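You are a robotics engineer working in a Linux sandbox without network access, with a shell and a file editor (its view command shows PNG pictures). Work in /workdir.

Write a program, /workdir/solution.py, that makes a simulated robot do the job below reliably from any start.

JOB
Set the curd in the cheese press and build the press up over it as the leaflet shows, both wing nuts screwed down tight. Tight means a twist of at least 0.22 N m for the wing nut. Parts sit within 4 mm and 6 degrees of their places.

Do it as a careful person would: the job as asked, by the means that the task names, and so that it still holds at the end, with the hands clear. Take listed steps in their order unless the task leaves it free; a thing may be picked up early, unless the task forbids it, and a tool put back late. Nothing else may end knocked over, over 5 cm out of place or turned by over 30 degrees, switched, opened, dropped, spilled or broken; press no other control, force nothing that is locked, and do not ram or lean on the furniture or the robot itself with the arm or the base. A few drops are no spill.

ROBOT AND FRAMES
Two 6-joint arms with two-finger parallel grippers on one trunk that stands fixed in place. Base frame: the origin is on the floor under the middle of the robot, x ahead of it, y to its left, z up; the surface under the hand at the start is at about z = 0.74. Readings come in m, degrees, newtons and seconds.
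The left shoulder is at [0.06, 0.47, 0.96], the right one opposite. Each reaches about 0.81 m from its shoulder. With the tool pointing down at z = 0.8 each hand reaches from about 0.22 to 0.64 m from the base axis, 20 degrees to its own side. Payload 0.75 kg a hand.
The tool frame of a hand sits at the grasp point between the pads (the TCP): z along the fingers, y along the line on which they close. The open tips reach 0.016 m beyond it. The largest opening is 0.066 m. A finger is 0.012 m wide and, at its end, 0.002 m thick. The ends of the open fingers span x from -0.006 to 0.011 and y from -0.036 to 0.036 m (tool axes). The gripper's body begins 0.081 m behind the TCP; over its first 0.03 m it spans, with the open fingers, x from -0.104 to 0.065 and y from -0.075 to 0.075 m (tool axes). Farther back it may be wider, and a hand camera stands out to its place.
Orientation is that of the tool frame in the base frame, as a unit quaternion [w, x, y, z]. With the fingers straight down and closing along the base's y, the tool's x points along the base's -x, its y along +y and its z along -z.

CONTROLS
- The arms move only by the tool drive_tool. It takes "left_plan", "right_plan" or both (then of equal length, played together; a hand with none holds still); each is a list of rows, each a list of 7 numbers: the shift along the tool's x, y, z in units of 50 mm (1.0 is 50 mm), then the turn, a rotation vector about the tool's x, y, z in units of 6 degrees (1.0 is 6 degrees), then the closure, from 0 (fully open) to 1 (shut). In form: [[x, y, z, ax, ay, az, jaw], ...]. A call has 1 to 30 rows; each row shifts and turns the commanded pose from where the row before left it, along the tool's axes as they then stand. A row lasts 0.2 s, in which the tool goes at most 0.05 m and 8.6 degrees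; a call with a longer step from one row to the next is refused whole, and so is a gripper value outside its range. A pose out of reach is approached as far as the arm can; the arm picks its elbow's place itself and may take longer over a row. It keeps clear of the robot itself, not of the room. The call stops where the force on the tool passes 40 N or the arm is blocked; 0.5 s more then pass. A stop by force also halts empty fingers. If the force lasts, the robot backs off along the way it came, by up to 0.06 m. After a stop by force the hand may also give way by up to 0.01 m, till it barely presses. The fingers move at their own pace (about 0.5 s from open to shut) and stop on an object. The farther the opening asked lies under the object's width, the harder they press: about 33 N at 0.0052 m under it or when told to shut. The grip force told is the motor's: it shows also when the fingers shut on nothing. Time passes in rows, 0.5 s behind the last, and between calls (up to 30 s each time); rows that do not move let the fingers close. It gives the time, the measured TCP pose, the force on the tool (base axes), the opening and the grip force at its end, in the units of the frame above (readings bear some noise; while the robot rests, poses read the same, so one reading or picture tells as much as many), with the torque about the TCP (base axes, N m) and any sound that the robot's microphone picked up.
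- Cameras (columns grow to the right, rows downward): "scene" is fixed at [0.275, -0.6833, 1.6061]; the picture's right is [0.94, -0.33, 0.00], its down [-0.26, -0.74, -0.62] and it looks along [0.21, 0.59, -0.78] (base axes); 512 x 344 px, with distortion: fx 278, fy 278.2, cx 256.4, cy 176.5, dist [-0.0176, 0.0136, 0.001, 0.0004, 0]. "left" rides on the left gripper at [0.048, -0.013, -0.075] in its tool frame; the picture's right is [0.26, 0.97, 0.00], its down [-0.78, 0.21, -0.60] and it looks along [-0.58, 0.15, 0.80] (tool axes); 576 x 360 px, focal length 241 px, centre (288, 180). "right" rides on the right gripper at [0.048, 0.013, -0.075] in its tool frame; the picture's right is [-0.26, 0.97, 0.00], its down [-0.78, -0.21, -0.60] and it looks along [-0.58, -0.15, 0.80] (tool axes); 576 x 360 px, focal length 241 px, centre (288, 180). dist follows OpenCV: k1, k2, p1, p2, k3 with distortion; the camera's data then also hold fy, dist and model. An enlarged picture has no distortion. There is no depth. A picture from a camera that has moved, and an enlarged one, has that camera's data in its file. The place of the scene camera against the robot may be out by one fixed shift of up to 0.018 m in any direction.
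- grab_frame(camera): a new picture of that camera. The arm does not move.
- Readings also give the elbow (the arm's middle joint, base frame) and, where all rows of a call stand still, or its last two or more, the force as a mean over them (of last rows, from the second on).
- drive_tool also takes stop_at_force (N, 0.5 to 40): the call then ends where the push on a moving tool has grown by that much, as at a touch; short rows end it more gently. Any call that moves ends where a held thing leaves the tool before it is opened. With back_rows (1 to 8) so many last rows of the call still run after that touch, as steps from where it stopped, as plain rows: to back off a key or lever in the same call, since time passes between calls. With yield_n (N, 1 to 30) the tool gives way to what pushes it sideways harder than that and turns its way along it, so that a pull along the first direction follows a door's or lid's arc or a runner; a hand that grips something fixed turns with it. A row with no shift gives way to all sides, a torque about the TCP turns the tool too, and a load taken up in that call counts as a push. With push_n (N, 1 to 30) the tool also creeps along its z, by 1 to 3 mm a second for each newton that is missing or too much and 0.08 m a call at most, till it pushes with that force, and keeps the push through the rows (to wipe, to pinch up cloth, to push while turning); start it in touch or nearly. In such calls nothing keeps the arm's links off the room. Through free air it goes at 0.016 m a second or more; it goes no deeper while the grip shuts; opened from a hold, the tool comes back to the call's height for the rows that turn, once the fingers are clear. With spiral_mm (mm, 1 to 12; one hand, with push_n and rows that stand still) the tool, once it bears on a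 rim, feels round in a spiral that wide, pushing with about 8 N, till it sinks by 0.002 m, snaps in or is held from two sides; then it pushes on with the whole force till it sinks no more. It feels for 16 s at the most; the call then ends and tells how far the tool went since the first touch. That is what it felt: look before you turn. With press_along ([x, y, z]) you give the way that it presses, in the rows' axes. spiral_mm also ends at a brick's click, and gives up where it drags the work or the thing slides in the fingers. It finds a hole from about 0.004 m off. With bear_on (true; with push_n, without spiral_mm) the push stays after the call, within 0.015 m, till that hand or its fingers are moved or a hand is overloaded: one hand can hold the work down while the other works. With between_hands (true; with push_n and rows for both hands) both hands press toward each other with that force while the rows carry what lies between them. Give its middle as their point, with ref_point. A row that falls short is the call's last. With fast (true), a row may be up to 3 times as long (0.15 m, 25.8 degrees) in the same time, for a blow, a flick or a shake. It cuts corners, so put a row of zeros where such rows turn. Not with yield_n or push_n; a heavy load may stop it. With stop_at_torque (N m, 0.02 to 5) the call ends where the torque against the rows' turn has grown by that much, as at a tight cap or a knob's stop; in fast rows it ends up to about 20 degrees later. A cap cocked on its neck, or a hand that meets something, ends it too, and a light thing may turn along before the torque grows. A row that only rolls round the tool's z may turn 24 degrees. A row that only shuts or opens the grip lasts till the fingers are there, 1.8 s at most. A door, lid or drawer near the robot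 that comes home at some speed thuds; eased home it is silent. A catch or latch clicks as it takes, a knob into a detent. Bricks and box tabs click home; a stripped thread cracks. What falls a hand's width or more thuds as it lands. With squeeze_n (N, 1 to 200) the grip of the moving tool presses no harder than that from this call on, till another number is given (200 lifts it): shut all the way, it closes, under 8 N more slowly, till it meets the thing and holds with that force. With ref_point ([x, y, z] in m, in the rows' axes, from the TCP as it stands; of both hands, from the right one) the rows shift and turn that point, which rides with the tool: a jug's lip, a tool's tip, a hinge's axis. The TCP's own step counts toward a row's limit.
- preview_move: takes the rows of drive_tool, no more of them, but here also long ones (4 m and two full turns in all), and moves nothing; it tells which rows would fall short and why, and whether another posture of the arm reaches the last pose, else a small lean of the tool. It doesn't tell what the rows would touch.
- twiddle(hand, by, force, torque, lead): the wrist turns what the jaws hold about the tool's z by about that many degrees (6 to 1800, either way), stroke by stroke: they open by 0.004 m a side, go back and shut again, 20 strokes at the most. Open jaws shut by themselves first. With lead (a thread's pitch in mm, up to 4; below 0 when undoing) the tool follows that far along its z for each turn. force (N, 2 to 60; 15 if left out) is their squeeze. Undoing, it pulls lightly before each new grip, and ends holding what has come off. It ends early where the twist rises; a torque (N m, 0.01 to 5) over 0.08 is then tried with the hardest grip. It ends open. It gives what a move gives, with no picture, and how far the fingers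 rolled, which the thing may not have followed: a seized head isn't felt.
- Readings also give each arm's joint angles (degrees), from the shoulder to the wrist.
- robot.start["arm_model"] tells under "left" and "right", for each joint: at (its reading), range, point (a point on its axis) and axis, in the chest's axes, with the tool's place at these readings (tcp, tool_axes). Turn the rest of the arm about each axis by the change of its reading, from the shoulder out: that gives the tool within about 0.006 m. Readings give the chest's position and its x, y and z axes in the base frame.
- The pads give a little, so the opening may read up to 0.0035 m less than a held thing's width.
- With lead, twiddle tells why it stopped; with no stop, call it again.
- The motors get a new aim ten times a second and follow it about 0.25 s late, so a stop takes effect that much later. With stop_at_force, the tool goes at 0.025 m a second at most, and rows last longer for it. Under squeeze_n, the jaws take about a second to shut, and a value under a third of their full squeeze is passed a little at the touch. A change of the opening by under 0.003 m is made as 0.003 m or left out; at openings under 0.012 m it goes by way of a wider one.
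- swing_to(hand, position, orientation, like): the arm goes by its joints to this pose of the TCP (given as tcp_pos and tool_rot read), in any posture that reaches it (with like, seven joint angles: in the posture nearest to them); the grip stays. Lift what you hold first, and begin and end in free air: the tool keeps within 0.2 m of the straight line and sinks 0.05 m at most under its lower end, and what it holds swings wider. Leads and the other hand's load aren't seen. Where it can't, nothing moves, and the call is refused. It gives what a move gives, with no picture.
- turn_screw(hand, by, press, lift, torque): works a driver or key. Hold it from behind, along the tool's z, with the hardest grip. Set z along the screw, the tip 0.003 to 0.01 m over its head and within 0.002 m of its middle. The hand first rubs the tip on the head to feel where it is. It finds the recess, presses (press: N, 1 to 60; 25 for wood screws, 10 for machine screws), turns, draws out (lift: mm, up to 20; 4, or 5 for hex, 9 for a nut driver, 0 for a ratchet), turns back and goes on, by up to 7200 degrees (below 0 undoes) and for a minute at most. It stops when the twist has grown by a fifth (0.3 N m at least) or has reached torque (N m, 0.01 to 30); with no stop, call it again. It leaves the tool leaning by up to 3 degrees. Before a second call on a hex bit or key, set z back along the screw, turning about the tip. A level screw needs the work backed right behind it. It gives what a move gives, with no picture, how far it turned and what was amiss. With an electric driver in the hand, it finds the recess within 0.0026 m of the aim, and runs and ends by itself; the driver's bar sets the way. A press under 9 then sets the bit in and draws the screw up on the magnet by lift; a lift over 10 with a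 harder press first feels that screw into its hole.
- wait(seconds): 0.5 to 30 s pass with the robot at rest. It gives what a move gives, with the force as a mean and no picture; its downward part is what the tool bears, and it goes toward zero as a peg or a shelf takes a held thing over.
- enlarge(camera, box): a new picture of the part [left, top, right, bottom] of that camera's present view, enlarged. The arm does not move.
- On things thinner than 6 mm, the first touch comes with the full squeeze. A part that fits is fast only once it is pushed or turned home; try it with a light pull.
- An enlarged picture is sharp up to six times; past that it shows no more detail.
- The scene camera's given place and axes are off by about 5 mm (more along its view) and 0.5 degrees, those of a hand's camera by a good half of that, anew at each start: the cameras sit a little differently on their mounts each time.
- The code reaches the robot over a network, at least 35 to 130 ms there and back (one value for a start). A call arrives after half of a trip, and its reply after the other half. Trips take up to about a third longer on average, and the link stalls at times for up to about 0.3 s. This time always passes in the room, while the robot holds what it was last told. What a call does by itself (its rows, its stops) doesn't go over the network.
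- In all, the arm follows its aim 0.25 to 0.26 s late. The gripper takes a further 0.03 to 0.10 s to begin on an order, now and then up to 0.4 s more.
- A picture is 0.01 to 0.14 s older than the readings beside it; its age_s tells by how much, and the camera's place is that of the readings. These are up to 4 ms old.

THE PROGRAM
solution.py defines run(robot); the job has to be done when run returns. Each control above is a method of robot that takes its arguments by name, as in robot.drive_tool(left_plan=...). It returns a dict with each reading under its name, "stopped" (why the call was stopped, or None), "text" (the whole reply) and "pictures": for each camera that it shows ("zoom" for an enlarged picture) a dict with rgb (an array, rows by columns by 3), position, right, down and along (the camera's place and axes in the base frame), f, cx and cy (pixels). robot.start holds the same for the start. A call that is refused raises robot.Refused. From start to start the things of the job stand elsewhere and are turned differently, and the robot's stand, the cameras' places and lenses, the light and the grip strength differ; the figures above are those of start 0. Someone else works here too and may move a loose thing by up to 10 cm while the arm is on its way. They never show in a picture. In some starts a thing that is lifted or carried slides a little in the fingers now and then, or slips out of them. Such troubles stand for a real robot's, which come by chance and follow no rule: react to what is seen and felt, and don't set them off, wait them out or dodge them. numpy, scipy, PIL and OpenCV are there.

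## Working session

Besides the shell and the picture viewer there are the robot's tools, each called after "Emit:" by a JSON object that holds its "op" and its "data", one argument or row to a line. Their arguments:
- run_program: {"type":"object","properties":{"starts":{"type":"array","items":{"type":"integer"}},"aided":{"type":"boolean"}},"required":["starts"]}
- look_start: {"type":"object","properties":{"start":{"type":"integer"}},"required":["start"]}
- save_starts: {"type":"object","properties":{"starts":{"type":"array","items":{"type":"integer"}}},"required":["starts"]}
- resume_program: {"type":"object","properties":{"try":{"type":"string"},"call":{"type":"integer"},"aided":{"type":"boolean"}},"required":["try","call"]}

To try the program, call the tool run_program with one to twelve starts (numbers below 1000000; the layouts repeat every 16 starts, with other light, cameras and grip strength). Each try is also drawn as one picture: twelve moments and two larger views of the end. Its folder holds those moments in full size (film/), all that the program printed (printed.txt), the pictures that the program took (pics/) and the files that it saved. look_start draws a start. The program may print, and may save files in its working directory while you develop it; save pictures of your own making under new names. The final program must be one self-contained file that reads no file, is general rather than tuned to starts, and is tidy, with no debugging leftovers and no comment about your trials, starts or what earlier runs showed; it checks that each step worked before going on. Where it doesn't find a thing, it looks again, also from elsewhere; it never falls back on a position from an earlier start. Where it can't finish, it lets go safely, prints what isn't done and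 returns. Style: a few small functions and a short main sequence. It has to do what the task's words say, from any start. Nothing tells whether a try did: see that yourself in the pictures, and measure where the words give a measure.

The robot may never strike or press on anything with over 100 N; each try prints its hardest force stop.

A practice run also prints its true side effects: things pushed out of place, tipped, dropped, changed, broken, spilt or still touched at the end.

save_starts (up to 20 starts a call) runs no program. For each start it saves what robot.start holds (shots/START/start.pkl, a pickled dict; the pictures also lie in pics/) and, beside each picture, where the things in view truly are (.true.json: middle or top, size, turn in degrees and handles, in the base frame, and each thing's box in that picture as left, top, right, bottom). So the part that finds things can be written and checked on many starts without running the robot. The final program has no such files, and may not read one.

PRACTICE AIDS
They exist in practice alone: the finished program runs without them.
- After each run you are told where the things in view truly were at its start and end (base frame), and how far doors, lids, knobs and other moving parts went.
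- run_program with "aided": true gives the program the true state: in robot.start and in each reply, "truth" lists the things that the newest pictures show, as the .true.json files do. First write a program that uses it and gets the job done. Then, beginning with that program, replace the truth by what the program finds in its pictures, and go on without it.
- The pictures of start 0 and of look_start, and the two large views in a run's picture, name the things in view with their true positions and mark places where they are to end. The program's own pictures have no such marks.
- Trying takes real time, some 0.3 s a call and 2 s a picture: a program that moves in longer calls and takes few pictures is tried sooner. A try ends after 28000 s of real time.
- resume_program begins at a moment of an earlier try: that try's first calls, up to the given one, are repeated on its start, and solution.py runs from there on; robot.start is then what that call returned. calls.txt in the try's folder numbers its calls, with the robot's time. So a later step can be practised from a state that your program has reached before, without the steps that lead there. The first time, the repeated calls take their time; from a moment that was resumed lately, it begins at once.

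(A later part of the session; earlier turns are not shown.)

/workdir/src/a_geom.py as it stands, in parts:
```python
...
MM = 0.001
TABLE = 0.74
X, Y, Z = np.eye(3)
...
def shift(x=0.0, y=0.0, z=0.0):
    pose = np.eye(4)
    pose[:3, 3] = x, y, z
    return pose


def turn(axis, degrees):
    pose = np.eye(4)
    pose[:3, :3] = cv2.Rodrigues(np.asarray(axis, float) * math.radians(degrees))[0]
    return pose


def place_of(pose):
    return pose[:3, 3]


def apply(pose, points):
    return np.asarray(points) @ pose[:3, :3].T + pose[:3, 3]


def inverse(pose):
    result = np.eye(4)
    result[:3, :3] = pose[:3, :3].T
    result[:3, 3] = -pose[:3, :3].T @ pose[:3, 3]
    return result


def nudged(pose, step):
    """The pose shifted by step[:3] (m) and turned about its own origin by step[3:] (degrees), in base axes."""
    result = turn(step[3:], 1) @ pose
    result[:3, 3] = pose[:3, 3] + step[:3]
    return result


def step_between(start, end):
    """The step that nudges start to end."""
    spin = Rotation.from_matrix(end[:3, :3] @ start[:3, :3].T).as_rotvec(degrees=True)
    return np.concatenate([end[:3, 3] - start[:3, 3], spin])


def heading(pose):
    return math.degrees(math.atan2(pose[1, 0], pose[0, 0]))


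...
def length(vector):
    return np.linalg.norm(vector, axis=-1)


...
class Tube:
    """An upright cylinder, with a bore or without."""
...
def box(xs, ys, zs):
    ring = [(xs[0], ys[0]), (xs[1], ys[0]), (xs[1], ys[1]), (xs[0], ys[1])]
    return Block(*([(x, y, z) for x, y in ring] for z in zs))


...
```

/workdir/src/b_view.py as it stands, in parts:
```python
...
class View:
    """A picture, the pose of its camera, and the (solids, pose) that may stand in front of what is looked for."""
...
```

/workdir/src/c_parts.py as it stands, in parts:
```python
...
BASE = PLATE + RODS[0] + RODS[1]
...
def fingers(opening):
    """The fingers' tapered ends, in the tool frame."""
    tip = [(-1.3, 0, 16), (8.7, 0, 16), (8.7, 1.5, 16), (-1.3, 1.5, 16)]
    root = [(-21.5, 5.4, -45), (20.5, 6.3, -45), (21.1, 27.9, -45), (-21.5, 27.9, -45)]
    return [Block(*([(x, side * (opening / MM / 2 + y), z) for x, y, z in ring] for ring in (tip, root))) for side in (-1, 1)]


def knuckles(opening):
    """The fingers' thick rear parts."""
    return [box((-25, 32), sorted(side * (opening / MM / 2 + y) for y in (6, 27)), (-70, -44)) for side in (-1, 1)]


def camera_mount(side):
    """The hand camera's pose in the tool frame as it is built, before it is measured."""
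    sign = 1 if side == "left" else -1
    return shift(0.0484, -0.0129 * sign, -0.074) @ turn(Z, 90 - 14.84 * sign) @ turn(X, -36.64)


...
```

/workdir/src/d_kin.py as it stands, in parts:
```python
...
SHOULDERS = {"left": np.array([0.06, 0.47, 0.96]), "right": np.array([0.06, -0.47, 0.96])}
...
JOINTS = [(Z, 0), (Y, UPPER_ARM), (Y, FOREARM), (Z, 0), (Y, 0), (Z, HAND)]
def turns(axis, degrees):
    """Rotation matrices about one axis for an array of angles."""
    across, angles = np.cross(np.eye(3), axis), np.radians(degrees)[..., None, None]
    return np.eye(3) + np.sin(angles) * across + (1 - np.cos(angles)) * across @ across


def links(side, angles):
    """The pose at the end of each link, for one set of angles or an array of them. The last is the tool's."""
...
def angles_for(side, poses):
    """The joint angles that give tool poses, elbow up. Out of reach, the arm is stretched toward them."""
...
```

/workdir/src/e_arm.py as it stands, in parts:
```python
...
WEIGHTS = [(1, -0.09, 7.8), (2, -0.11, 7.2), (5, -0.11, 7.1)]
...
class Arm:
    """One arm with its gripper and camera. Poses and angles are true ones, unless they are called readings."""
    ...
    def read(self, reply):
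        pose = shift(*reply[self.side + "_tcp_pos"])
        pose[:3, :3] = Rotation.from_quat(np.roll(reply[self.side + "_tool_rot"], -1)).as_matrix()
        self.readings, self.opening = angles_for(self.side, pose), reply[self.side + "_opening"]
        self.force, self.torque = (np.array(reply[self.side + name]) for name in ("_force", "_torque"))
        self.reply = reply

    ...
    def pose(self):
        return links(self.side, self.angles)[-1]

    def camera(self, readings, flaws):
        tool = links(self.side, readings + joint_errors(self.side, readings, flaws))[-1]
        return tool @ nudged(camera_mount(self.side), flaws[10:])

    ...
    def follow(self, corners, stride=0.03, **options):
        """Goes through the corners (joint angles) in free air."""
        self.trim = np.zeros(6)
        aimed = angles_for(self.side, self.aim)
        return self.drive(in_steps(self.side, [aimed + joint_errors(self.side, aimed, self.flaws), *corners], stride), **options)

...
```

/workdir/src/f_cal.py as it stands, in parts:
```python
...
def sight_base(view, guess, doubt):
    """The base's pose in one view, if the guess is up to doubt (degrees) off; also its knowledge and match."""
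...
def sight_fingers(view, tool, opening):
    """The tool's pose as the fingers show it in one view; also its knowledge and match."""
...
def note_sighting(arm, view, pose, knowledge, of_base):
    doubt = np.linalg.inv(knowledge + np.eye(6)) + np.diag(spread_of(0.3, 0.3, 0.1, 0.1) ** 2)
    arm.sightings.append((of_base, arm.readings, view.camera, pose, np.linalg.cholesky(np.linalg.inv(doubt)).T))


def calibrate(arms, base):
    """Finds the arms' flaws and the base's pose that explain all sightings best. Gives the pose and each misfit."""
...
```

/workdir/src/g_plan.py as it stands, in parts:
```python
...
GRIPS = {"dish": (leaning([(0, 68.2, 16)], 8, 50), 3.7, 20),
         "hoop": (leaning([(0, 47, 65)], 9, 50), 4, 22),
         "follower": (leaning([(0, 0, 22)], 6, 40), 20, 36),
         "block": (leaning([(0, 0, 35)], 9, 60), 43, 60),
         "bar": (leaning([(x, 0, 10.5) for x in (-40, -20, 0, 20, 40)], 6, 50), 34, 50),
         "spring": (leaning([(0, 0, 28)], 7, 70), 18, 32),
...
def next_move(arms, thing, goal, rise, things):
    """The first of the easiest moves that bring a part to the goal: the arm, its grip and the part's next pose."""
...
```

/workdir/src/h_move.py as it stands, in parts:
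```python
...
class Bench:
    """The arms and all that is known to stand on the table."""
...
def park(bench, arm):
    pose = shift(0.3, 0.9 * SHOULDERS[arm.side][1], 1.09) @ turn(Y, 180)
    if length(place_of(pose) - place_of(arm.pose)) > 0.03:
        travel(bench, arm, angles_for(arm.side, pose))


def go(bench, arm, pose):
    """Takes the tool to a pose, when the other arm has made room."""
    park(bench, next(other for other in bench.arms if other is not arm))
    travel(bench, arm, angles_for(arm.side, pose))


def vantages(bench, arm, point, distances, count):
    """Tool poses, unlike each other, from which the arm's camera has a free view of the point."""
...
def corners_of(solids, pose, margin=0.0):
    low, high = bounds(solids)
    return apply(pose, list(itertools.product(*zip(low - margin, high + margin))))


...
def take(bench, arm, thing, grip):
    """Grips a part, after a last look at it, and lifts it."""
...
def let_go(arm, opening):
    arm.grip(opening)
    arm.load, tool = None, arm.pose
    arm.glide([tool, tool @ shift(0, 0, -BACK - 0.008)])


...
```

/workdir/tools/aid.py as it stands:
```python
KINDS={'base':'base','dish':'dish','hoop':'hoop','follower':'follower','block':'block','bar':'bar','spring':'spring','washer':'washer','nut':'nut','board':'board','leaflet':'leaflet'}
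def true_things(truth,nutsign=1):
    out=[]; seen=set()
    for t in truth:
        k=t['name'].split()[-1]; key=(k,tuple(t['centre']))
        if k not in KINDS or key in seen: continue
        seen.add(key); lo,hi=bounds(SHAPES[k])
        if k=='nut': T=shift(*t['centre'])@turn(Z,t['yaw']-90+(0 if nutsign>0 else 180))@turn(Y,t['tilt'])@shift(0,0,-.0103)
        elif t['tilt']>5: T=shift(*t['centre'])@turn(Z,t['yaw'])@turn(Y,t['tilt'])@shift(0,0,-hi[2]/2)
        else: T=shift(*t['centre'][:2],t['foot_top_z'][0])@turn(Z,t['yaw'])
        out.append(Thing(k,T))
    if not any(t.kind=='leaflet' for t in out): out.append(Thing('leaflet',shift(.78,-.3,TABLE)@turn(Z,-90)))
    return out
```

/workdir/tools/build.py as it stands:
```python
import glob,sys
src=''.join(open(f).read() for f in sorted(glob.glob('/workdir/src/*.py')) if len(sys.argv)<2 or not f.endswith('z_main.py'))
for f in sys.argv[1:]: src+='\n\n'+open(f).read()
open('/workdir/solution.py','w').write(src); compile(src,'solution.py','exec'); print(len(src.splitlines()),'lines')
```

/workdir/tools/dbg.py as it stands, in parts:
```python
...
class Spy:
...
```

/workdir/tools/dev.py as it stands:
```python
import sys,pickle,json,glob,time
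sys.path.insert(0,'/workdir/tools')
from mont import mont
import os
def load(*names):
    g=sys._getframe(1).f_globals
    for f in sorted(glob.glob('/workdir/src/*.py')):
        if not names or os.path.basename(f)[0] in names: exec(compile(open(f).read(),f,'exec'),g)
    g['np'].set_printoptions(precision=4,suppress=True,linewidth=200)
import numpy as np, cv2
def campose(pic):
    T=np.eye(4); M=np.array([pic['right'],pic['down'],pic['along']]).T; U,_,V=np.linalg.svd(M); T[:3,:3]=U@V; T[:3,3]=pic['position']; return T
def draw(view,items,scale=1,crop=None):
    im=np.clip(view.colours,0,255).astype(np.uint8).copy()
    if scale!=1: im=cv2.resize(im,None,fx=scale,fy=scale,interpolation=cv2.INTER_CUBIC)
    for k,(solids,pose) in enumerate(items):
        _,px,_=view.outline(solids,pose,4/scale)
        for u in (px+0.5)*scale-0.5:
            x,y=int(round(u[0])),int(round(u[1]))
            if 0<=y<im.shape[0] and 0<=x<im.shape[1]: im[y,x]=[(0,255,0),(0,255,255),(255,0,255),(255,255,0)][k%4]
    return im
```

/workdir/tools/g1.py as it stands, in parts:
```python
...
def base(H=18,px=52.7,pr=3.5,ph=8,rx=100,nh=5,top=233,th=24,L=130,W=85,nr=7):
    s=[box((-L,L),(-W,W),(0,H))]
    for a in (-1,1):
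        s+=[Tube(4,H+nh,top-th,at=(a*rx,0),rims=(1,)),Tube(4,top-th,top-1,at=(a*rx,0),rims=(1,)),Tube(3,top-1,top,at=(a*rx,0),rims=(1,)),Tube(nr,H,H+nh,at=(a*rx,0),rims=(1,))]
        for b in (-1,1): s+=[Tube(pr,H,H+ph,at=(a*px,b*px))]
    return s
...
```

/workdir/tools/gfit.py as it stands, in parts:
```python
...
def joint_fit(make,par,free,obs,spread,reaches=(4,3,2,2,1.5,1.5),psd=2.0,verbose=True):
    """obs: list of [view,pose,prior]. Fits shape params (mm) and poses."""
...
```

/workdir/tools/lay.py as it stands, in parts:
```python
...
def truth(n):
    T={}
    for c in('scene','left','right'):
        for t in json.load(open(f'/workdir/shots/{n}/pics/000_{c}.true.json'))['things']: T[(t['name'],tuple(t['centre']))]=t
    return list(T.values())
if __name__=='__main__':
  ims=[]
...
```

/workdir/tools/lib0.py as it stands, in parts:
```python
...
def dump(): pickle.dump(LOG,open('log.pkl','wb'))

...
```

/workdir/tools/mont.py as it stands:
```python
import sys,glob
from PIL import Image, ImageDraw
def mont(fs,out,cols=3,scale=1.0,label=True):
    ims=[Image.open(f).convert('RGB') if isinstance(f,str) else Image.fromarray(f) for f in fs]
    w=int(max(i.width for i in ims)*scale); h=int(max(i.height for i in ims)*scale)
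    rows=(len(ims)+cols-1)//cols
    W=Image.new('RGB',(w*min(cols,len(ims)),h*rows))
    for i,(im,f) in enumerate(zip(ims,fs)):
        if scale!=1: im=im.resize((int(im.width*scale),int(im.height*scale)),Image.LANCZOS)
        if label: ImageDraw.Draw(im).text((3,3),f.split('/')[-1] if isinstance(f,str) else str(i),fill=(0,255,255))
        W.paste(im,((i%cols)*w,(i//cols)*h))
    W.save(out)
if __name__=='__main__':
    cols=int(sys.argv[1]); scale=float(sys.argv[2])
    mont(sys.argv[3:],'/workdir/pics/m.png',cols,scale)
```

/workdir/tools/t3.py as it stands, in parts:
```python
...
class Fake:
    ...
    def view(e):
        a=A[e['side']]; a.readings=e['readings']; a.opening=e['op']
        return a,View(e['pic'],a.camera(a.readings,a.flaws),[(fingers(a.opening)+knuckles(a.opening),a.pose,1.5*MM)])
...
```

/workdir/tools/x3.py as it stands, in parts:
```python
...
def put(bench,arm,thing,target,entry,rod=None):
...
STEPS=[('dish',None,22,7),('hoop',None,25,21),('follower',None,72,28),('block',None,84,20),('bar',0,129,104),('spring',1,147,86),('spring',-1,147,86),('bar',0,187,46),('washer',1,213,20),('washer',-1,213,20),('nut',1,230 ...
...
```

View /workdir/runs/013_start3/film.png

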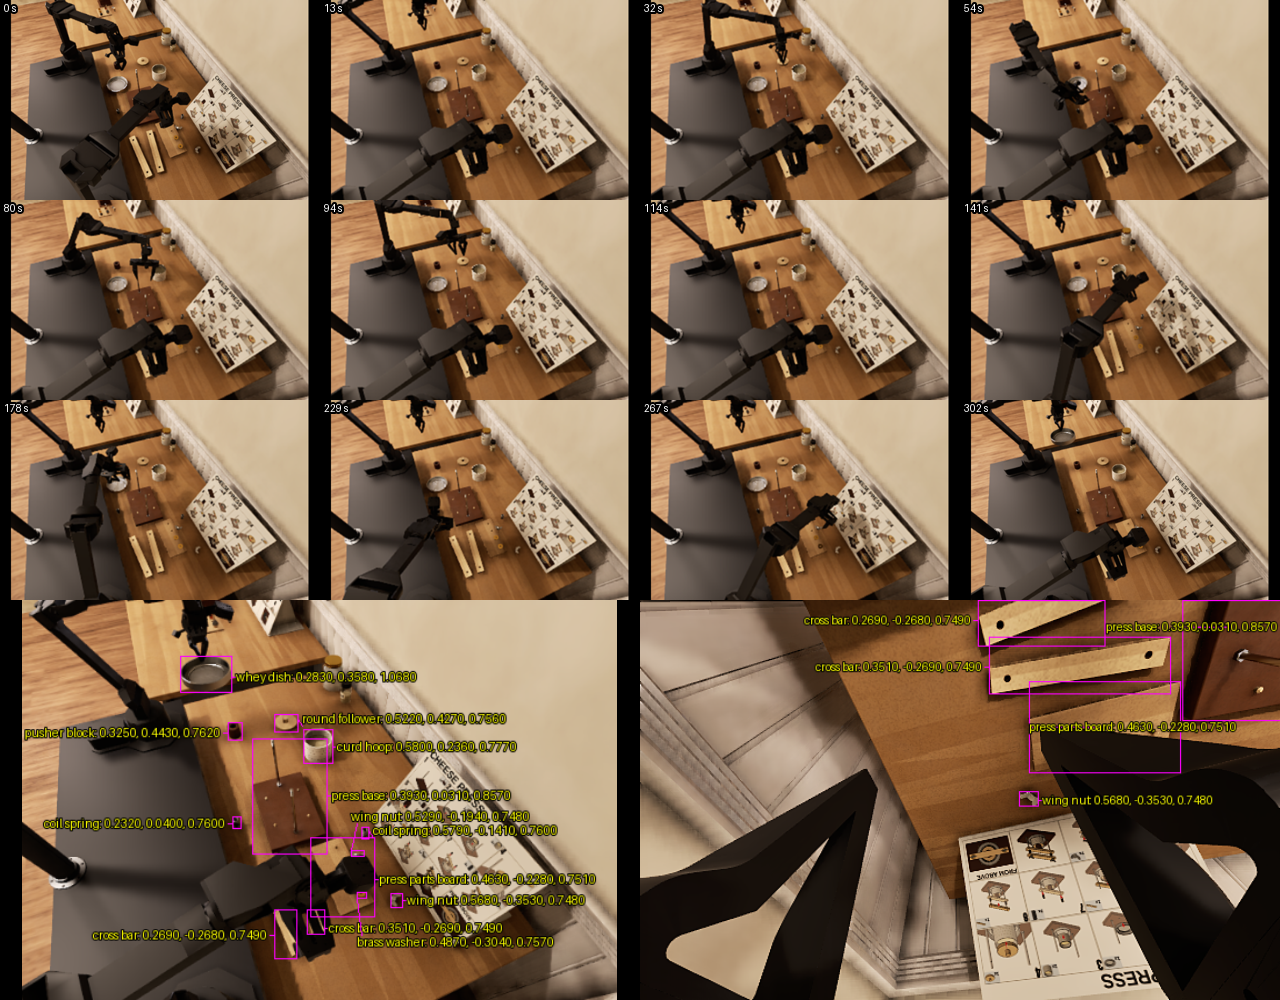

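```bash
cd /workdir; ls runs/013_start3 runs/013_start3/pics | head -80; head -c 2500 runs/013_start3/calls.txt; python3 tools/mont.py 5 0.66 $(ls runs/013_start3/pics/*.png | head -30)
```

```text
runs/013_start3:
calls.txt
film
film.png
flaws.pkl
o001_nut.jpg
o002_nut.jpg
o003_nut.jpg
o004_nut.jpg
o005_nut.jpg
o006_nut.jpg
o007_nut.jpg
o008_nut.jpg
o009_dish.jpg
pics
printed.txt
solution.py

runs/013_start3/pics:
000_left.json
000_left.png
000_right.json
000_right.png
000_scene.json
000_scene.png
006_scene.json
006_scene.png
008_zoom.json
008_zoom.png
010_zoom.json
010_zoom.png
013_zoom.json
013_zoom.png
015_zoom.json
015_zoom.png
018_zoom.json
018_zoom.png
023_zoom.json
023_zoom.png
029_zoom.json
029_zoom.png
032_zoom.json
032_zoom.png
036_zoom.json
036_zoom.png
039_zoom.json
039_zoom.png
042_zoom.json
042_zoom.png
045_zoom.json
045_zoom.png
049_zoom.json
049_zoom.png
051_zoom.json
051_zoom.png
054_zoom.json
054_zoom.png
056_zoom.json
056_zoom.png
060_zoom.json
060_zoom.png
063_zoom.json
063_zoom.png
067_zoom.json
067_zoom.png
073_zoom.json
073_zoom.png
077_zoom.json
077_zoom.png
081_zoom.json
081_zoom.png
085_zoom.json
085_zoom.png
087_zoom.json
087_zoom.png
092_zoom.json
092_zoom.png
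097_zoom.json
097_zoom.png
100_zoom.json
1 1.0 s drive_tool
2 4.1 s drive_tool
3 5.3 s drive_tool
4 7.7 s drive_tool
5 7.7 s grab_frame
6 8.9 s drive_tool
7 8.9 s enlarge
8 11.3 s drive_tool
9 11.4 s enlarge
10 12.8 s drive_tool
11 12.8 s enlarge
12 17.1 s drive_tool
13 17.2 s enlarge
14 24.2 s drive_tool
15 24.3 s enlarge
16 32.5 s drive_tool
17 38.5 s drive_tool
18 38.5 s enlarge
19 47.4 s drive_tool
20 53.9 s drive_tool
21 57.5 s drive_tool
22 57.5 s enlarge
23 62.9 s drive_tool
24 62.9 s enlarge
25 71.2 s drive_tool
26 75.5 s drive_tool
27 75.6 s enlarge
28 80.4 s drive_tool
29 80.5 s enlarge
30 85.8 s drive_tool
31 85.8 s enlarge
32 94.3 s drive_tool
33 94.3 s enlarge
34 102.5 s drive_tool
35 103.7 s drive_tool
36 103.7 s enlarge
37 106.3 s drive_tool
38 106.5 s enlarge
39 108.0 s drive_tool
40 108.1 s enlarge
41 109.5 s drive_tool
42 109.5 s enlarge
43 113.9 s drive_tool
44 118.5 s drive_tool
45 118.5 s enlarge
46 129.6 s drive_tool
47 129.7 s enlarge
48 140.6 s drive_tool
49 146.3 s drive_tool
50 146.4 s enlarge
51 157.0 s drive_tool
52 163.6 s drive_tool
53 166.6 s drive_tool
54 166.6 s enlarge
55 178.1 s drive_tool
56 183.7 s drive_tool
57 183.7 s enlarge
58 193.8 s drive_tool
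59 197.0 s drive_tool
60 197.0 s enlarge
61 208.5 s drive_tool
62 210.0 s drive_tool
63 210.1 s enlarge
64 218.7 s drive_tool
65 218.8 s enlarge
66 228.7 s drive_tool
67 235.3 s drive_tool
68 237.2 s drive_tool
69 237.3 s enlarge
70 247.9 s drive_tool
71 254.6 s drive_tool
72 255.9 s drive_tool
73 256.0 s enlarge
74 266.6 s drive_tool
75 266.7 s enlarge
76 269.6 s drive_tool
77 269.6 s enlarge
78 272.2 s drive_tool
79 276.0 s drive_tool
80 279.2 s drive_tool
81 279.3 s enlarge
82 280.6 s drive_tool
83 282.2 s drive_tool
84 283.7 s drive_tool
85 285.3 s drive_tool
86 286.9 s drive_tool
87 288.4 s drive_tool
88 290.0 s drive_tool
89 291.5 s drive_tool
90 292.7 s drive_tool
91 293.8 s drive_tool
92 295.6 s drive_tool
93 302.3 s drive_tool
```

```bash
cd /workdir/tools; cat > fake.py <<'E'
# kinematic stand-in: no physics, no pictures
from dev import *
from lay import truth
class Fake:
    Refused=RuntimeError
    def __init__(s,n,G):
        s.G=G; s.start=pickle.load(open(f'/workdir/shots/{n%16}/start.pkl','rb')); s.r=dict(s.start); s.r['stopped']=None; s.r['text']=''; s.calls=0; s.rows=0; s.width=None; s.T={}
        for k in('left','right'):
            T=G['shift'](*s.r[k+'_tcp_pos']); T[:3,:3]=G['Rotation'].from_quat(np.roll(s.r[k+'_tool_rot'],-1)).as_matrix(); s.T[k]=T
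    def drive_tool(s,left_plan=None,right_plan=None,**k):
        G=s.G; s.calls+=1
        for side,plan in(('left',left_plan),('right',right_plan)):
            if not plan: continue
            assert len(plan)<=30
            for r in plan:
                r=np.array(r,float); s.rows+=1
                assert np.linalg.norm(r[:3])<=1 and (np.linalg.norm(r[3:6])*6<=8.6 or (abs(r[5])<=4 and np.abs(r[3:5]).max()<1e-9)),r
                s.T[side]=s.T[side]@G['shift'](*r[:3]*.05)@G['turn'](r[3:6]*6,1)
            s.r[side+'_tcp_pos']=s.T[side][:3,3]; s.r[side+'_tool_rot']=np.roll(G['Rotation'].from_matrix(s.T[side][:3,:3]).as_quat(),1)
            s.r[side+'_opening']=max(.066*(1-r[6]),s.width or 0)
        return dict(s.r)
E
cat > t7.py <<'E'
from fake import *
load('a','b','c','d','e','f','g','h'); exec(open('aid.py').read())
src=open('x3.py').read(); exec(src)
U=np.array([1e3,1e3,1e3,1,1,1]); CALLS=[0]
class V: screens=[]
Arm.view=lambda s,p=None:V(); locate=lambda solids,guess,*a,**k:(1,guess)
_p=print
for n in map(int,sys.argv[1:]):
    robot=Fake(n,globals()); bench=Bench(robot); t0=time.time(); line=f'{n}: '; print=lambda *a,**k:None
    for arm in bench.arms:
        arm.follow([angles_for(arm.side,shift(0,0,max(0,1.06-arm.pose[2,3]))@arm.pose)]); park(bench,arm)
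    bench.things=true_things(truth(n)); bench.base=base=[t for t in bench.things if t.kind=='base'][0]
    for kind,rod,z,entry in STEPS:
        c=[t for t in bench.things if t.kind==kind and not t.fitted]
        if not c: continue
        t=c[0]; goal=base.pose@shift((rod or 0)*.096,0,z*MM); arm=None; line+=kind+':'
        try:
            while not t.fitted:
                arm,grip,to=next_move(bench.arms,t,goal,entry*MM+.022,bench.things)
                line+='%s%d'%(arm.side[0].upper(),round(np.degrees(np.arccos(-grip[2,2])))); robot.width=None
                og=arm.grip
                def gr(o,**k): robot.width=GRIPS[kind][1]*MM if o==0 else None; og(o,**k)
                arm.grip=gr
                take(bench,arm,t,grip)
                put(bench,arm,t,to,entry*MM if to is goal else 0,rod if to is goal else None)
                let_go(arm,GRIPS[kind][2]*MM); t.fitted=to is goal; del arm.grip; line+=' ' if t.fitted else '>'
        except Trouble as e:
            line+='X(%s) '%str(e)[-12:]; t.fitted=True; t.pose=goal
            if arm: arm.load=None; arm.__dict__.pop('grip',None); robot.width=None
    _p(line,robot.calls,robot.rows,round(time.time()-t0),flush=True)
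E
time python3 t7.py 3 10
```

```text
3: dish:L0X(no clear way) hoop:L0 follower:L0 block:L0 bar:R30 spring:R20 spring:L0 bar:R20 washer:R0 washer:R40 nut:X(to its place) nut:R70>R50  150 1178 17
10: dish:L0X(no clear way) hoop:L40 follower:L0 block:L10 bar:R20 spring:R10 spring:R40 bar:R10 washer:R0 washer:R30 nut:R50 nut:X(to its place)  136 1026 10
real	0m28.953s
user	0m29.849s
sys	0m0.287s
```

```bash
cd /workdir; cat > tools/x4.py <<'E'
def run(robot):
    robot=Spy(robot); bench=Bench(robot); t0=time.time(); LOG=[]
    for arm in bench.arms:
        arm.follow([angles_for(arm.side,shift(0,0,max(0,1.06-arm.pose[2,3]))@arm.pose)]); park(bench,arm)
    robot.grab_frame(camera='scene')
    bench.things=true_things(robot.truth); bench.base=base=[t for t in bench.things if t.kind=='base'][0]; B0=base.pose
    def log(arm,tag,prev=None):
        r=LAST['reply']; LOG.append(dict(side=arm.side,tag=tag,pic=r['pictures']['zoom'],readings=arm.readings,op=arm.opening,B=B0,prev=prev,r={k:v for k,v in r.items() if k not in('pictures','truth')}))
    rng=np.random.default_rng(0)
    for arm in bench.arms:
        park(bench,arm)
        for opening in (0.04, 0.05, 0.066):
            arm.grip(opening)
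            arm.view(apply(arm.pose, np.array([(x, y, z) for x in (-15, 15) for y in (-50, 50) for z in (-10, 30)]) * MM)); log(arm,'fingers')
        T=list(vantages(bench,arm,apply(base.pose,0.05*Z),(0.24,0.42),30))
        while T:
            k=np.argmin([length((angles_for(arm.side,t)-arm.angles)*[1,1,1,.6,.6,.4]) for t in T]); tool=T.pop(k)
            try: go(bench,arm,tool)
            except Trouble: continue
            q=arm.angles
            for rep in range(1+(len(T)%3==0)):
                d=rng.choice([-1,1],6)*2.0
                arm.follow([q+d,q+d,q,q]); arm.view(corners_of(BASE,base.pose,.025)); log(arm,'base',d)
    pickle.dump(LOG,open('log.pkl','wb')); print(time.time()-t0)
E
python3 tools/build.py tools/aid.py tools/dbg.py tools/x4.py
```

```text
946 lines
```

Emit:
{"op": "run_program", "data": {
  "starts": [3,10,13],
  "aided": true
}}

```text
start 3: the program ran to its end; ended at 345 s after 245 calls; force stops 0; side effects: none; picture: runs/014_start3/film.png
truly, at the start (base frame, m): press base middle [0.393, 0.031, 0.857], turned -93.0 degrees; whey dish middle [0.28, 0.263, 0.752], turned -91.0 degrees; curd hoop middle [0.58, 0.236, 0.777], turned 161.0 degrees; round follower middle [0.522, 0.427, 0.756], turned 103.0 degrees; pusher block middle [0.325, 0.443, 0.762], turned 125.0 degrees; cross bar middle [0.269, -0.268, 0.749], turned -86.0 degrees; coil spring middle [0.579, -0.141, 0.76], turned -81.0 degrees; coil spring middle [0.232, 0.04, 0.76], turned 133.0 degrees; cross bar middle [0.351, -0.269, 0.749], turned -96.0 degrees; brass washer middle [0.487, -0.249, 0.757], turned -90.0 degrees; brass washer middle [0.487, -0.304, 0.757], turned -90.0 degrees; wing nut middle [0.529, -0.194, 0.748],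 turned 144.0 degrees; wing nut middle [0.568, -0.353, 0.748], turned 42.0 degrees; press parts board middle [0.463, -0.228, 0.751], turned -90.0 degrees; leaflet middle [0.73, -0.301, 0.873], turned -88.0 degrees
truly, at the end (base frame, m): press base middle [0.393, 0.031, 0.857], turned -93.0 degrees; whey dish middle [0.28, 0.263, 0.752], turned -91.0 degrees; curd hoop middle [0.58, 0.236, 0.777], turned 161.0 degrees; round follower middle [0.522, 0.427, 0.756], turned 103.0 degrees; pusher block middle [0.325, 0.443, 0.762], turned 125.0 degrees; cross bar middle [0.269, -0.268, 0.749], turned -86.0 degrees; coil spring middle [0.579, -0.141, 0.76], turned -81.0 degrees; coil spring middle [0.232, 0.04, 0.76], turned 133.0 degrees; cross bar middle [0.351, -0.269, 0.749], turned -96.0 degrees; brass washer middle [0.487, -0.249, 0.757], turned -90.0 degrees; brass washer middle [0.487, -0.304, 0.757], turned -90.0 degrees; wing nut middle [0.529, -0.194, 0.748], turned 144.0 degrees; wing nut middle [0.568, -0.353, 0.748], turned 42.0 degrees; press parts board middle [0.463, -0.228, 0.751], turned -90.0 degrees; leaflet middle [0.73, -0.301, 0.873], turned -88.0 degrees
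250.00051093101501

start 10: the program ran to its end; ended at 350 s after 244 calls; force stops 0; side effects: none; picture: runs/014_start10/film.png
truly, at the start (base frame, m): press base middle [0.364, 0.0, 0.857], turned -111.0 degrees; whey dish middle [0.294, 0.246, 0.752], turned -91.0 degrees; curd hoop middle [0.658, 0.076, 0.777], turned 41.0 degrees; round follower middle [0.376, 0.48, 0.756], turned 54.0 degrees; pusher block middle [0.564, 0.206, 0.762], turned 143.0 degrees; cross bar middle [0.273, -0.303, 0.749], turned -75.0 degrees; coil spring middle [0.542, -0.168, 0.76], turned 58.0 degrees; coil spring middle [0.573, -0.281, 0.76], turned -150.0 degrees; cross bar middle [0.363, -0.297, 0.749], turned -90.0 degrees; brass washer middle [0.479, -0.304, 0.757], turned -87.0 degrees; brass washer middle [0.482, -0.359, 0.757], turned -87.0 degrees; wing nut middle [0.55, -0.234, 0.748], turned -18.0 degrees; wing nut middle [0.547, -0.057, 0.748], turned 129.0 degrees; press parts board middle [0.453, -0.285, 0.751], turned -87.0 degrees; leaflet middle [0.718, -0.232, 0.873], turned -88.0 degrees
truly, at the end (base frame, m): press base middle [0.364, 0.0, 0.857], turned -111.0 degrees; whey dish middle [0.294, 0.246, 0.752], turned -91.0 degrees; curd hoop middle [0.658, 0.076, 0.777], turned 41.0 degrees; round follower middle [0.376, 0.48, 0.756], turned 54.0 degrees; pusher block middle [0.564, 0.206, 0.762], turned 143.0 degrees; cross bar middle [0.273, -0.303, 0.749], turned -75.0 degrees; coil spring middle [0.542, -0.168, 0.76], turned 58.0 degrees; coil spring middle [0.573, -0.281, 0.76], turned -150.0 degrees; cross bar middle [0.363, -0.297, 0.749], turned -90.0 degrees; brass washer middle [0.479, -0.304, 0.757], turned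 -87.0 degrees; brass washer middle [0.482, -0.359, 0.757], turned -87.0 degrees; wing nut middle [0.55, -0.234, 0.748], turned -18.0 degrees; press parts board middle [0.453, -0.285, 0.751], turned -87.0 degrees; leaflet middle [0.718, -0.232, 0.873], turned -88.0 degrees
249.1980321407318

start 13: the program ran to its end; ended at 345 s after 241 calls; force stops 0; side effects: none; picture: runs/014_start13/film.png
truly, at the start (base frame, m): press base middle [0.382, -0.022, 0.857], turned 92.0 degrees; whey dish middle [0.314, 0.249, 0.752], turned -97.0 degrees; curd hoop middle [0.643, 0.228, 0.777], turned 32.0 degrees; round follower middle [0.645, 0.44, 0.756], turned -75.0 degrees; pusher block middle [0.329, 0.476, 0.762], turned -19.0 degrees; cross bar middle [0.329, -0.331, 0.749], turned -79.0 degrees; coil spring middle [0.511, 0.032, 0.76], turned 87.0 degrees; coil spring middle [0.445, -0.331, 0.757], turned -43.0 degrees; cross bar middle [0.409, -0.3, 0.749], turned -92.0 degrees; brass washer middle [0.54, -0.305, 0.757], turned -90.0 degrees; brass washer middle [0.54, -0.36, 0.757], turned -90.0 degrees; wing nut middle [0.573, 0.04, 0.748], turned -146.0 degrees; press parts board middle [0.515, -0.285, 0.751], turned -90.0 degrees
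truly, at the end (base frame, m): press base middle [0.382, -0.022, 0.857], turned 92.0 degrees; whey dish middle [0.314, 0.249, 0.752], turned -97.0 degrees; curd hoop middle [0.643, 0.228, 0.777], turned 32.0 degrees; round follower middle [0.645, 0.44, 0.756], turned -75.0 degrees; pusher block middle [0.329, 0.476, 0.762], turned -19.0 degrees; cross bar middle [0.329, -0.331, 0.749], turned -79.0 degrees; coil spring middle [0.511, 0.032, 0.76], turned 87.0 degrees; coil spring middle [0.445, -0.331, 0.757], turned -43.0 degrees; cross bar middle [0.409, -0.3, 0.749], turned -92.0 degrees; brass washer middle [0.54, -0.305, 0.757], turned -90.0 degrees; brass washer middle [0.54, -0.36, 0.757], turned -90.0 degrees; wing nut middle [0.573, 0.04, 0.748], turned -146.0 degrees; press parts board middle [0.515, -0.285, 0.751], turned -90.0 degrees
242.32879090309143
```

```bash
cd /workdir/tools; cat > t8.py <<'E'
from fake import *
load('a','b','c','d','e','f')
U=np.array([1e3,1e3,1e3,1,1,1])
for n in map(int,sys.argv[1:]):
    L=pickle.load(open(f'/workdir/runs/014_start{n}/log.pkl','rb')); A={s:Arm(Fake(n,globals()),s) for s in SHOULDERS}; B=L[0]['B']; out=[]
    def view(e):
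        a=A[e['side']]; a.readings=e['readings']; a.opening=e['op']
        return a,View(e['pic'],a.camera(a.readings,a.flaws),[(fingers(a.opening)+knuckles(a.opening),a.pose,1.5*MM)])
    for e in L:
        a,v=view(e)
        if e['tag']=='fingers': s,T,K=sight_fingers(v,a.pose,a.opening)
        else: s,T,K=sight_base(v,B,6 if len(a.sightings)<7 else 2.5)
        if s>.45:
            note_sighting(a,v,T,K,e['tag']=='base'); out.append(dict(side=e['side'],s=s,sight=a.sightings[-1],prev=e['prev'],r=e['r']))
            if e['tag']=='base' and len(a.sightings) in(4,5,6,7,9,12,16,24): B,m=calibrate([x for x in A.values() if x.sightings],B)
        print(round(s,2),end=' ',flush=True)
    B,m=calibrate(list(A.values()),B); print('\n',m.round(1),step_between(L[0]['B'],B)*U)
    pickle.dump((out,L[0]['B']),open(f'/workdir/pics/sight{n}.pkl','wb'))
E
export OMP_NUM_THREADS=1 OPENBLAS_NUM_THREADS=1; time (python3 t8.py 3 13 > /tmp/a.txt & python3 t8.py 10 > /tmp/b.txt; wait); cat /tmp/a.txt /tmp/b.txt
```

```text
0.87 0.85 0.78 0.7 0.72 0.77 0.76 0.6 0.59 0.63 0.63 0.65 0.67 0.67 0.67 0.66 0.67 0.63 0.63 0.61 0.64 0.69 0.71 0.81 0.59 0.68 0.66 0.75 0.69 0.78 0.77 0.77 0.74 0.67 0.67 0.69 0.7 0.72 0.74 0.73 0.67 0.64 0.63 0.87 0.8 0.81 0.62 0.67 0.65 0.66 0.64 0.75 0.78 0.78 0.63 0.68 0.63 0.63 0.7 0.62 0.54 0.63 0.61 0.63 0.8 0.78 0.78 0.79 0.64 0.67 0.63 0.61 0.67 0.69 0.58 0.59 0.59 0.56 0.78 0.76 0.77 0.8 0.79 0.7 0.67 0.67 
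 [2.8 4.5 4.8 1.6 1.6 2.1 2.  2.7 1.8 3.7 2.  0.8 4.8 3.4 5.2 1.8 2.  1.  1.2 3.3 3.6 5.7 5.7 1.9 4.4 4.1 2.9 3.4 4.2 2.  1.6 1.3 1.8 1.4 1.8 1.9 1.9 1.3 1.2 1.7 3.3 3.  3.6 2.7 4.1 4.4 3.9 4.2 1.8
 3.  2.4 2.2 1.7 2.6 4.5 1.1 4.7 2.7 2.3 4.5 6.  3.5 6.8 7.3 2.7 1.5 1.9 1.3 3.9 4.1 4.  2.9 2.2 2.1 3.5 5.8 4.2 3.5 1.6 1.5 1.8 2.1 1.6 2.4 5.6 8.7] [10.6705  0.6619  3.4494  0.      0.      0.1904]
0.88 0.87 0.81 0.61 0.63 0.65 0.65 0.63 0.69 0.65 0.66 0.68 0.7 0.61 0.61 0.59 0.58 0.79 0.8 0.74 0.64 0.59 0.61 0.6 0.74 0.76 0.75 0.78 0.78 0.69 0.71 0.7 0.74 0.67 0.69 0.62 0.59 0.66 0.66 0.65 0.66 0.58 0.61 0.79 0.75 0.87 0.63 0.63 0.66 0.68 0.62 0.63 0.61 0.63 0.63 0.63 0.76 0.76 0.81 0.59 0.67 0.64 0.63 0.69 0.55 0.55 0.71 0.66 0.73 0.77 0.72 0.71 0.8 0.77 0.81 0.65 0.66 0.64 0.75 0.64 0.67 0.67 0.71 0.65 0.65 0.61 
 [3.6 5.2 5.7 2.3 3.7 4.4 4.9 1.2 2.7 4.7 4.1 3.  2.6 2.4 2.3 1.9 3.1 3.  3.5 1.2 4.1 2.5 2.9 3.9 1.4 2.6 3.5 2.8 2.8 1.2 1.8 1.9 2.2 3.6 4.2 3.2 3.2 1.8 2.4 1.6 2.3 4.1 3.4 3.4 4.6 5.  3.4 2.9 3.9
 3.6 3.8 4.3 3.3 4.1 4.6 3.6 1.6 1.8 1.3 2.2 4.4 4.7 4.2 3.3 7.1 7.1 1.8 5.9 5.7 5.3 2.6 1.8 1.6 1.7 1.7 5.6 3.7 4.  2.4 2.9 2.9 2.9 4.8 3.2 4.2 4.7] [4.8839 2.515  2.8249 0.     0.     0.1831]
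0.82 0.83 0.88 0.66 0.64 0.69 0.67 0.67 0.68 0.59 0.59 0.6 0.62 0.65 0.62 0.66 0.63 0.72 0.74 0.73 0.66 0.72 0.71 0.69 0.82 0.64 0.64 0.71 0.66 0.65 0.66 0.74 0.76 0.69 0.7 0.57 0.63 0.64 0.63 0.69 0.72 0.67 0.66 0.79 0.72 0.87 0.65 0.64 0.65 0.63 0.67 0.77 0.8 0.81 0.64 0.72 0.76 0.73 0.7 0.65 0.64 0.65 0.64 0.75 0.78 0.82 0.79 0.72 0.75 0.76 0.68 0.76 0.76 0.78 0.58 0.59 0.62 0.64 0.7 0.59 0.67 0.71 0.59 0.51 0.54 0.56 
 [2.7 3.  2.7 4.5 6.2 3.1 3.3 4.8 3.4 2.4 2.1 2.4 6.4 1.6 2.3 2.  2.2 2.1 1.7 2.3 4.3 4.7 4.5 4.2 1.3 5.6 5.4 2.6 1.6 1.9 1.6 2.8 3.4 3.1 3.3 2.2 3.6 4.3 4.5 4.8 1.2 4.4 4.4 3.1 3.7 3.8 2.3 3.9 4.9
 4.9 5.1 1.7 1.6 1.8 2.6 2.9 1.7 1.4 2.1 3.9 9.9 8.8 4.  0.9 1.7 1.5 1.9 1.8 1.4 2.7 4.7 2.4 2.2 1.7 4.2 3.1 2.9 2.8 3.9 6.4 3.  3.2 1.7 4.8 5.2 6.4] [7.8941 6.6097 2.507  0.     0.     0.5985]
real	3m9.618s
user	4m34.711s
sys	0m2.220s
```

```bash
cd /workdir/tools; cat > t9.py <<'E'
from fake import *
load('a','b','c','d','e','f')
U=np.array([1e3,1e3,1e3,1,1,1]); np.set_printoptions(precision=2)
def torques(side,q):
    P=links(side,q); t=np.zeros(q.shape)
    for j in range(1,6):
        ax,pv=P[j][...,:3,:3]@JOINTS[j][0],P[j-1][...,:3,3]
        for l,b,w in WEIGHTS:
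            if l>=j: t[...,j]+=(np.cross(P[l][...,:3,3]+b*P[l][...,:3,2]+(l==5)*-.012*P[l][...,:3,0]-pv,-w*Z)*ax).sum(-1)
    return t
TERMS=dict(off=[1.5,1.5,1.5,3,3,3],give=[0,.5,.5,.5,1,0],cam=[.005]*3+[.3]*3,lash=[0,0,0,1,1,1],dir=[.5]*6,gain=[.02]*6,link=[.003]*3,mount=[.003]*3+[.3,.3,0],foc=[.01],axes=[.5]*4,camw=[0,0,0,1,1,1],ecc=[.5]*12,tool=[.003]*2+[0,.5,.5,0])
def fit(n,side,terms,tau0=.05,verbose=False):
    S,B0=pickle.load(open(f'/workdir/pics/sight{n}.pkl','rb')); S=[s for s in S if s['side']==side]
    ob=np.array([s['sight'][0] for s in S]); q=np.array([s['sight'][1] for s in S]); rel=np.array([inverse(s['sight'][2])@s['sight'][3] for s in S]); bel=np.array([s['sight'][2] for s in S]); seen=np.array([s['sight'][3] for s in S]); W=np.array([s['sight'][4] for s in S])
    d=np.array([s['prev'] if s['prev'] is not None else np.zeros(6) for s in S]); tq=torques(side,q); sp=np.concatenate([TERMS[t] for t in terms]); cut=np.cumsum([len(TERMS[t]) for t in terms])[:-1]
    def unpack(x):
        p={t:np.zeros(len(v)) for t,v in TERMS.items()}; p.update(zip(terms,np.split(x[4:]*sp,cut))); return p
    def err(x):
        p=unpack(x); B=shift(*place_of(B0)[:2]+.01*x[:2],TABLE+x[2]*.003)@turn(Z,heading(B0)+x[3])
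        qq=q+p['off']+p['give']*tq+p['lash']*np.tanh(tq/tau0)+p['dir']*np.sign(d)+p['gain']*(q-q.mean(0))+p['ecc'][:6]*np.sin(np.radians(q))+p['ecc'][6:]*np.cos(np.radians(q))
        T=np.tile(nudged(shift(*SHOULDERS[side]),p['mount']),(len(q),1,1)); dl=[0,p['link'][0],p['link'][1],0,0,p['link'][2]]; sk=[p['axes'][0],p['axes'][1],p['axes'][2],p['axes'][3],0,0]
        for j,(ax,r) in enumerate(JOINTS):
            T=T.copy(); T[:,:3,:3]=T[:,:3,:3]@turns(ax,qq[:,j])@turn(X,sk[j])[:3,:3]; T[:,:3,3]+=(r+dl[j])*T[:,:3,2]
        M=nudged(camera_mount(side),p['cam']+p['camw']); C=T@nudged(np.eye(4),p['tool'])@M
        R=np.where(ob[:,None,None],np.linalg.inv(C)@B,inverse(M)); R[:,2,3]*=1+p['foc'][0]
        Pm=bel@R; return np.c_[Pm[:,:3,3]-seen[:,:3,3],Rotation.from_matrix(Pm[:,:3,:3]@np.swapaxes(seen[:,:3,:3],1,2)).as_rotvec(degrees=True)]
    f=optimize.least_squares(lambda x:np.r_[x,np.einsum('nij,nj->ni',W,err(x)).ravel()],np.zeros(4+len(sp)),loss='soft_l1',ftol=1e-5)
    e=err(f.x)*U
    if verbose:
        p=unpack(f.x); print(n,side,round(f.cost),e[ob].std(0),'base',f.x[:4]*[10,10,3,1]); print('    ',{t:(p[t]*(U if t in('cam','mount','tool') else 1e3 if t=='link' else 100 if t in('gain','foc') else 1)).round(2).tolist() for t in terms})
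    return round(f.cost)
if __name__=='__main__':
  b=['off','give','cam']+sys.argv[1:]
  for extra in [[]]+[[t] for t in TERMS if t not in b]:
    print(extra,[fit(n,s,b+extra) for n in(3,10,13) for s in SHOULDERS],flush=True)
  for n in(3,10,13):
    for s in SHOULDERS: fit(n,s,b,verbose=True)
E
export OMP_NUM_THREADS=1 OPENBLAS_NUM_THREADS=1; time python3 t9.py
```

```text
[] [114, 165, 153, 156, 107, 151]
['lash'] [114, 164, 150, 155, 104, 151]
['dir'] [113, 164, 144, 153, 105, 149]
['gain'] [106, 145, 141, 139, 92, 139]
['link'] [105, 155, 137, 150, 90, 142]
['mount'] [114, 153, 131, 150, 103, 147]
['foc'] [107, 154, 142, 150, 99, 147]
['axes'] [110, 157, 149, 145, 106, 138]
['camw'] [114, 164, 153, 155, 106, 151]
['ecc'] [103, 141, 135, 130, 90, 136]
['tool'] [111, 156, 143, 152, 106, 145]
3 left 114 [0.45 0.7  0.82 0.23 0.18 0.13] base [ 7.41 -2.13  3.5  -0.18]
     {'off': [-0.37, -0.07, -0.21, 0.11, -2.5, 0.0], 'give': [0.0, 0.01, 0.03, -0.16, -0.23, 0.0], 'cam': [3.43, -1.54, -5.29, 0.05, -0.14, -0.22]}
3 right 165 [0.72 0.91 0.93 0.18 0.21 0.14] base [10.37  1.44  3.12  0.14]
     {'off': [1.14, -0.11, -0.05, -2.63, -3.14, 6.32], 'give': [-0.0, 0.01, -0.03, 0.31, -0.07, -0.0], 'cam': [1.88, 3.09, -1.61, 0.02, -0.02, 0.21]}
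10 left 153 [0.75 0.47 0.95 0.18 0.27 0.15] base [2.65 2.83 3.06 0.04]
     {'off': [-1.1, 0.02, -0.44, 3.6, -0.01, 0.55], 'give': [0.0, 0.01, -0.0, 0.48, 0.29, -0.0], 'cam': [-0.1, 2.07, 1.11, -0.12, 0.1, -0.01]}
10 right 156 [0.52 0.71 1.1  0.2  0.18 0.14] base [8.39 6.98 1.9  0.44]
     {'off': [-0.42, -0.09, -0.21, 3.3, -3.22, -0.85], 'give': [0.0, -0.0, 0.0, 0.04, -0.04, -0.0], 'cam': [3.2, 2.13, -4.82, -0.15, 0.13, 0.24]}
13 left 107 [0.53 0.45 0.9  0.19 0.21 0.08] base [ 0.46 -1.81  2.01 -0.15]
     {'off': [0.49, -0.46, 0.38, -1.77, -1.42, -2.81], 'give': [0.0, 0.02, 0.07, -0.08, -0.12, -0.0], 'cam': [-2.53, 0.62, 2.31, 0.08, 0.03, -0.1]}
13 right 151 [0.73 0.71 1.08 0.16 0.13 0.13] base [2.09 5.96 3.23 0.31]
     {'off': [-1.23, -0.42, 0.13, 4.96, -1.17, -3.37], 'give': [0.0, 0.01, -0.01, -0.06, -0.09, 0.0], 'cam': [1.46, 1.92, -4.83, 0.04, -0.02, -0.09]}
real	0m20.841s
user	0m20.185s
sys	0m0.146s
```

```bash
cd /workdir/tools; cat > t10.py <<'E'
from fake import *
load('a','b','c','d','e','f')
from gfit import joint_fit
def base(a=130,b=85,H=22,rx=96,top=230,th=23,r=4,r2=4,rt=3,ch=1,px=53.4,ph=6.5,pr=4,nr=6.9,nh=7):
    return [box((-a,a),(-b,b),(0,H)),*(Tube(nr,H,H+nh,at=(x,0),rims=(1,)) for x in(-rx,rx)),*(Tube(pr,H,H+ph,at=at) for at in itertools.product((-px,px),repeat=2)),
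      *(t for x in(-rx,rx) for t in (Tube(r,H+nh,top-th,at=(x,0),rims=(1,)),Tube(r2,top-th,top-ch,at=(x,0),rims=(1,)),Tube(rt,top-ch,top,at=(x,0),rims=(1,))))]
import inspect
p0={k:v.default for k,v in inspect.signature(base).parameters.items()}
for n in (3,10,13):
    L=pickle.load(open(f'/workdir/runs/014_start{n}/log.pkl','rb')); S,B0=pickle.load(open(f'/workdir/pics/sight{n}.pkl','rb')); obs=[]
    for e,s in list(zip(L,S))[::3]:
        if e['tag']!='base': continue
        _,q,cam,T,_=s['sight']; tool=cam@inverse(camera_mount(e['side']))
        obs.append([View(e['pic'],cam,[(fingers(.066)+knuckles(.066),tool,6*MM)]),T,T])
    p=joint_fit(base,p0,[k for k in p0 if k not in('a','ch')],obs,np.array([.01]*3+[3]*3),reaches=(3,2,2,1.5))
    if n==3: mont([draw(v,[(base(**p),T)],1.6) for v,T,_ in obs[:24:6]],'/workdir/pics/m.png',2)
E
time python3 t10.py
```

```text
{'b': '84.82+-0.12', 'H': '21.89+-0.57', 'rx': '95.58+-0.13', 'top': '230.07+-0.63', 'th': '23.76+-0.41', 'r': '3.70+-0.05', 'r2': '4.01+-0.08', 'rt': '3.28+-0.12', 'px': '53.39+-0.08', 'ph': '6.52+-0.23', 'pr': '3.99+-0.06', 'nr': '7.05+-0.10', 'nh': '7.29+-0.34'}
{'b': '84.82+-0.11', 'H': '22.31+-0.50', 'rx': '95.66+-0.12', 'top': '230.65+-0.57', 'th': '23.41+-0.35', 'r': '3.75+-0.05', 'r2': '3.96+-0.09', 'rt': '3.25+-0.15', 'px': '53.42+-0.07', 'ph': '6.37+-0.19', 'pr': '4.08+-0.05', 'nr': '7.06+-0.10', 'nh': '7.20+-0.29'}
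{'b': '84.87+-0.12', 'H': '22.05+-0.49', 'rx': '95.67+-0.13', 'top': '230.71+-0.57', 'th': '23.58+-0.34', 'r': '3.74+-0.05', 'r2': '3.96+-0.08', 'rt': '3.20+-0.14', 'px': '53.45+-0.07', 'ph': '6.66+-0.21', 'pr': '4.11+-0.05', 'nr': '7.11+-0.10', 'nh': '7.35+-0.29'}
real	0m14.699s
user	0m13.815s
sys	0m0.331s
```

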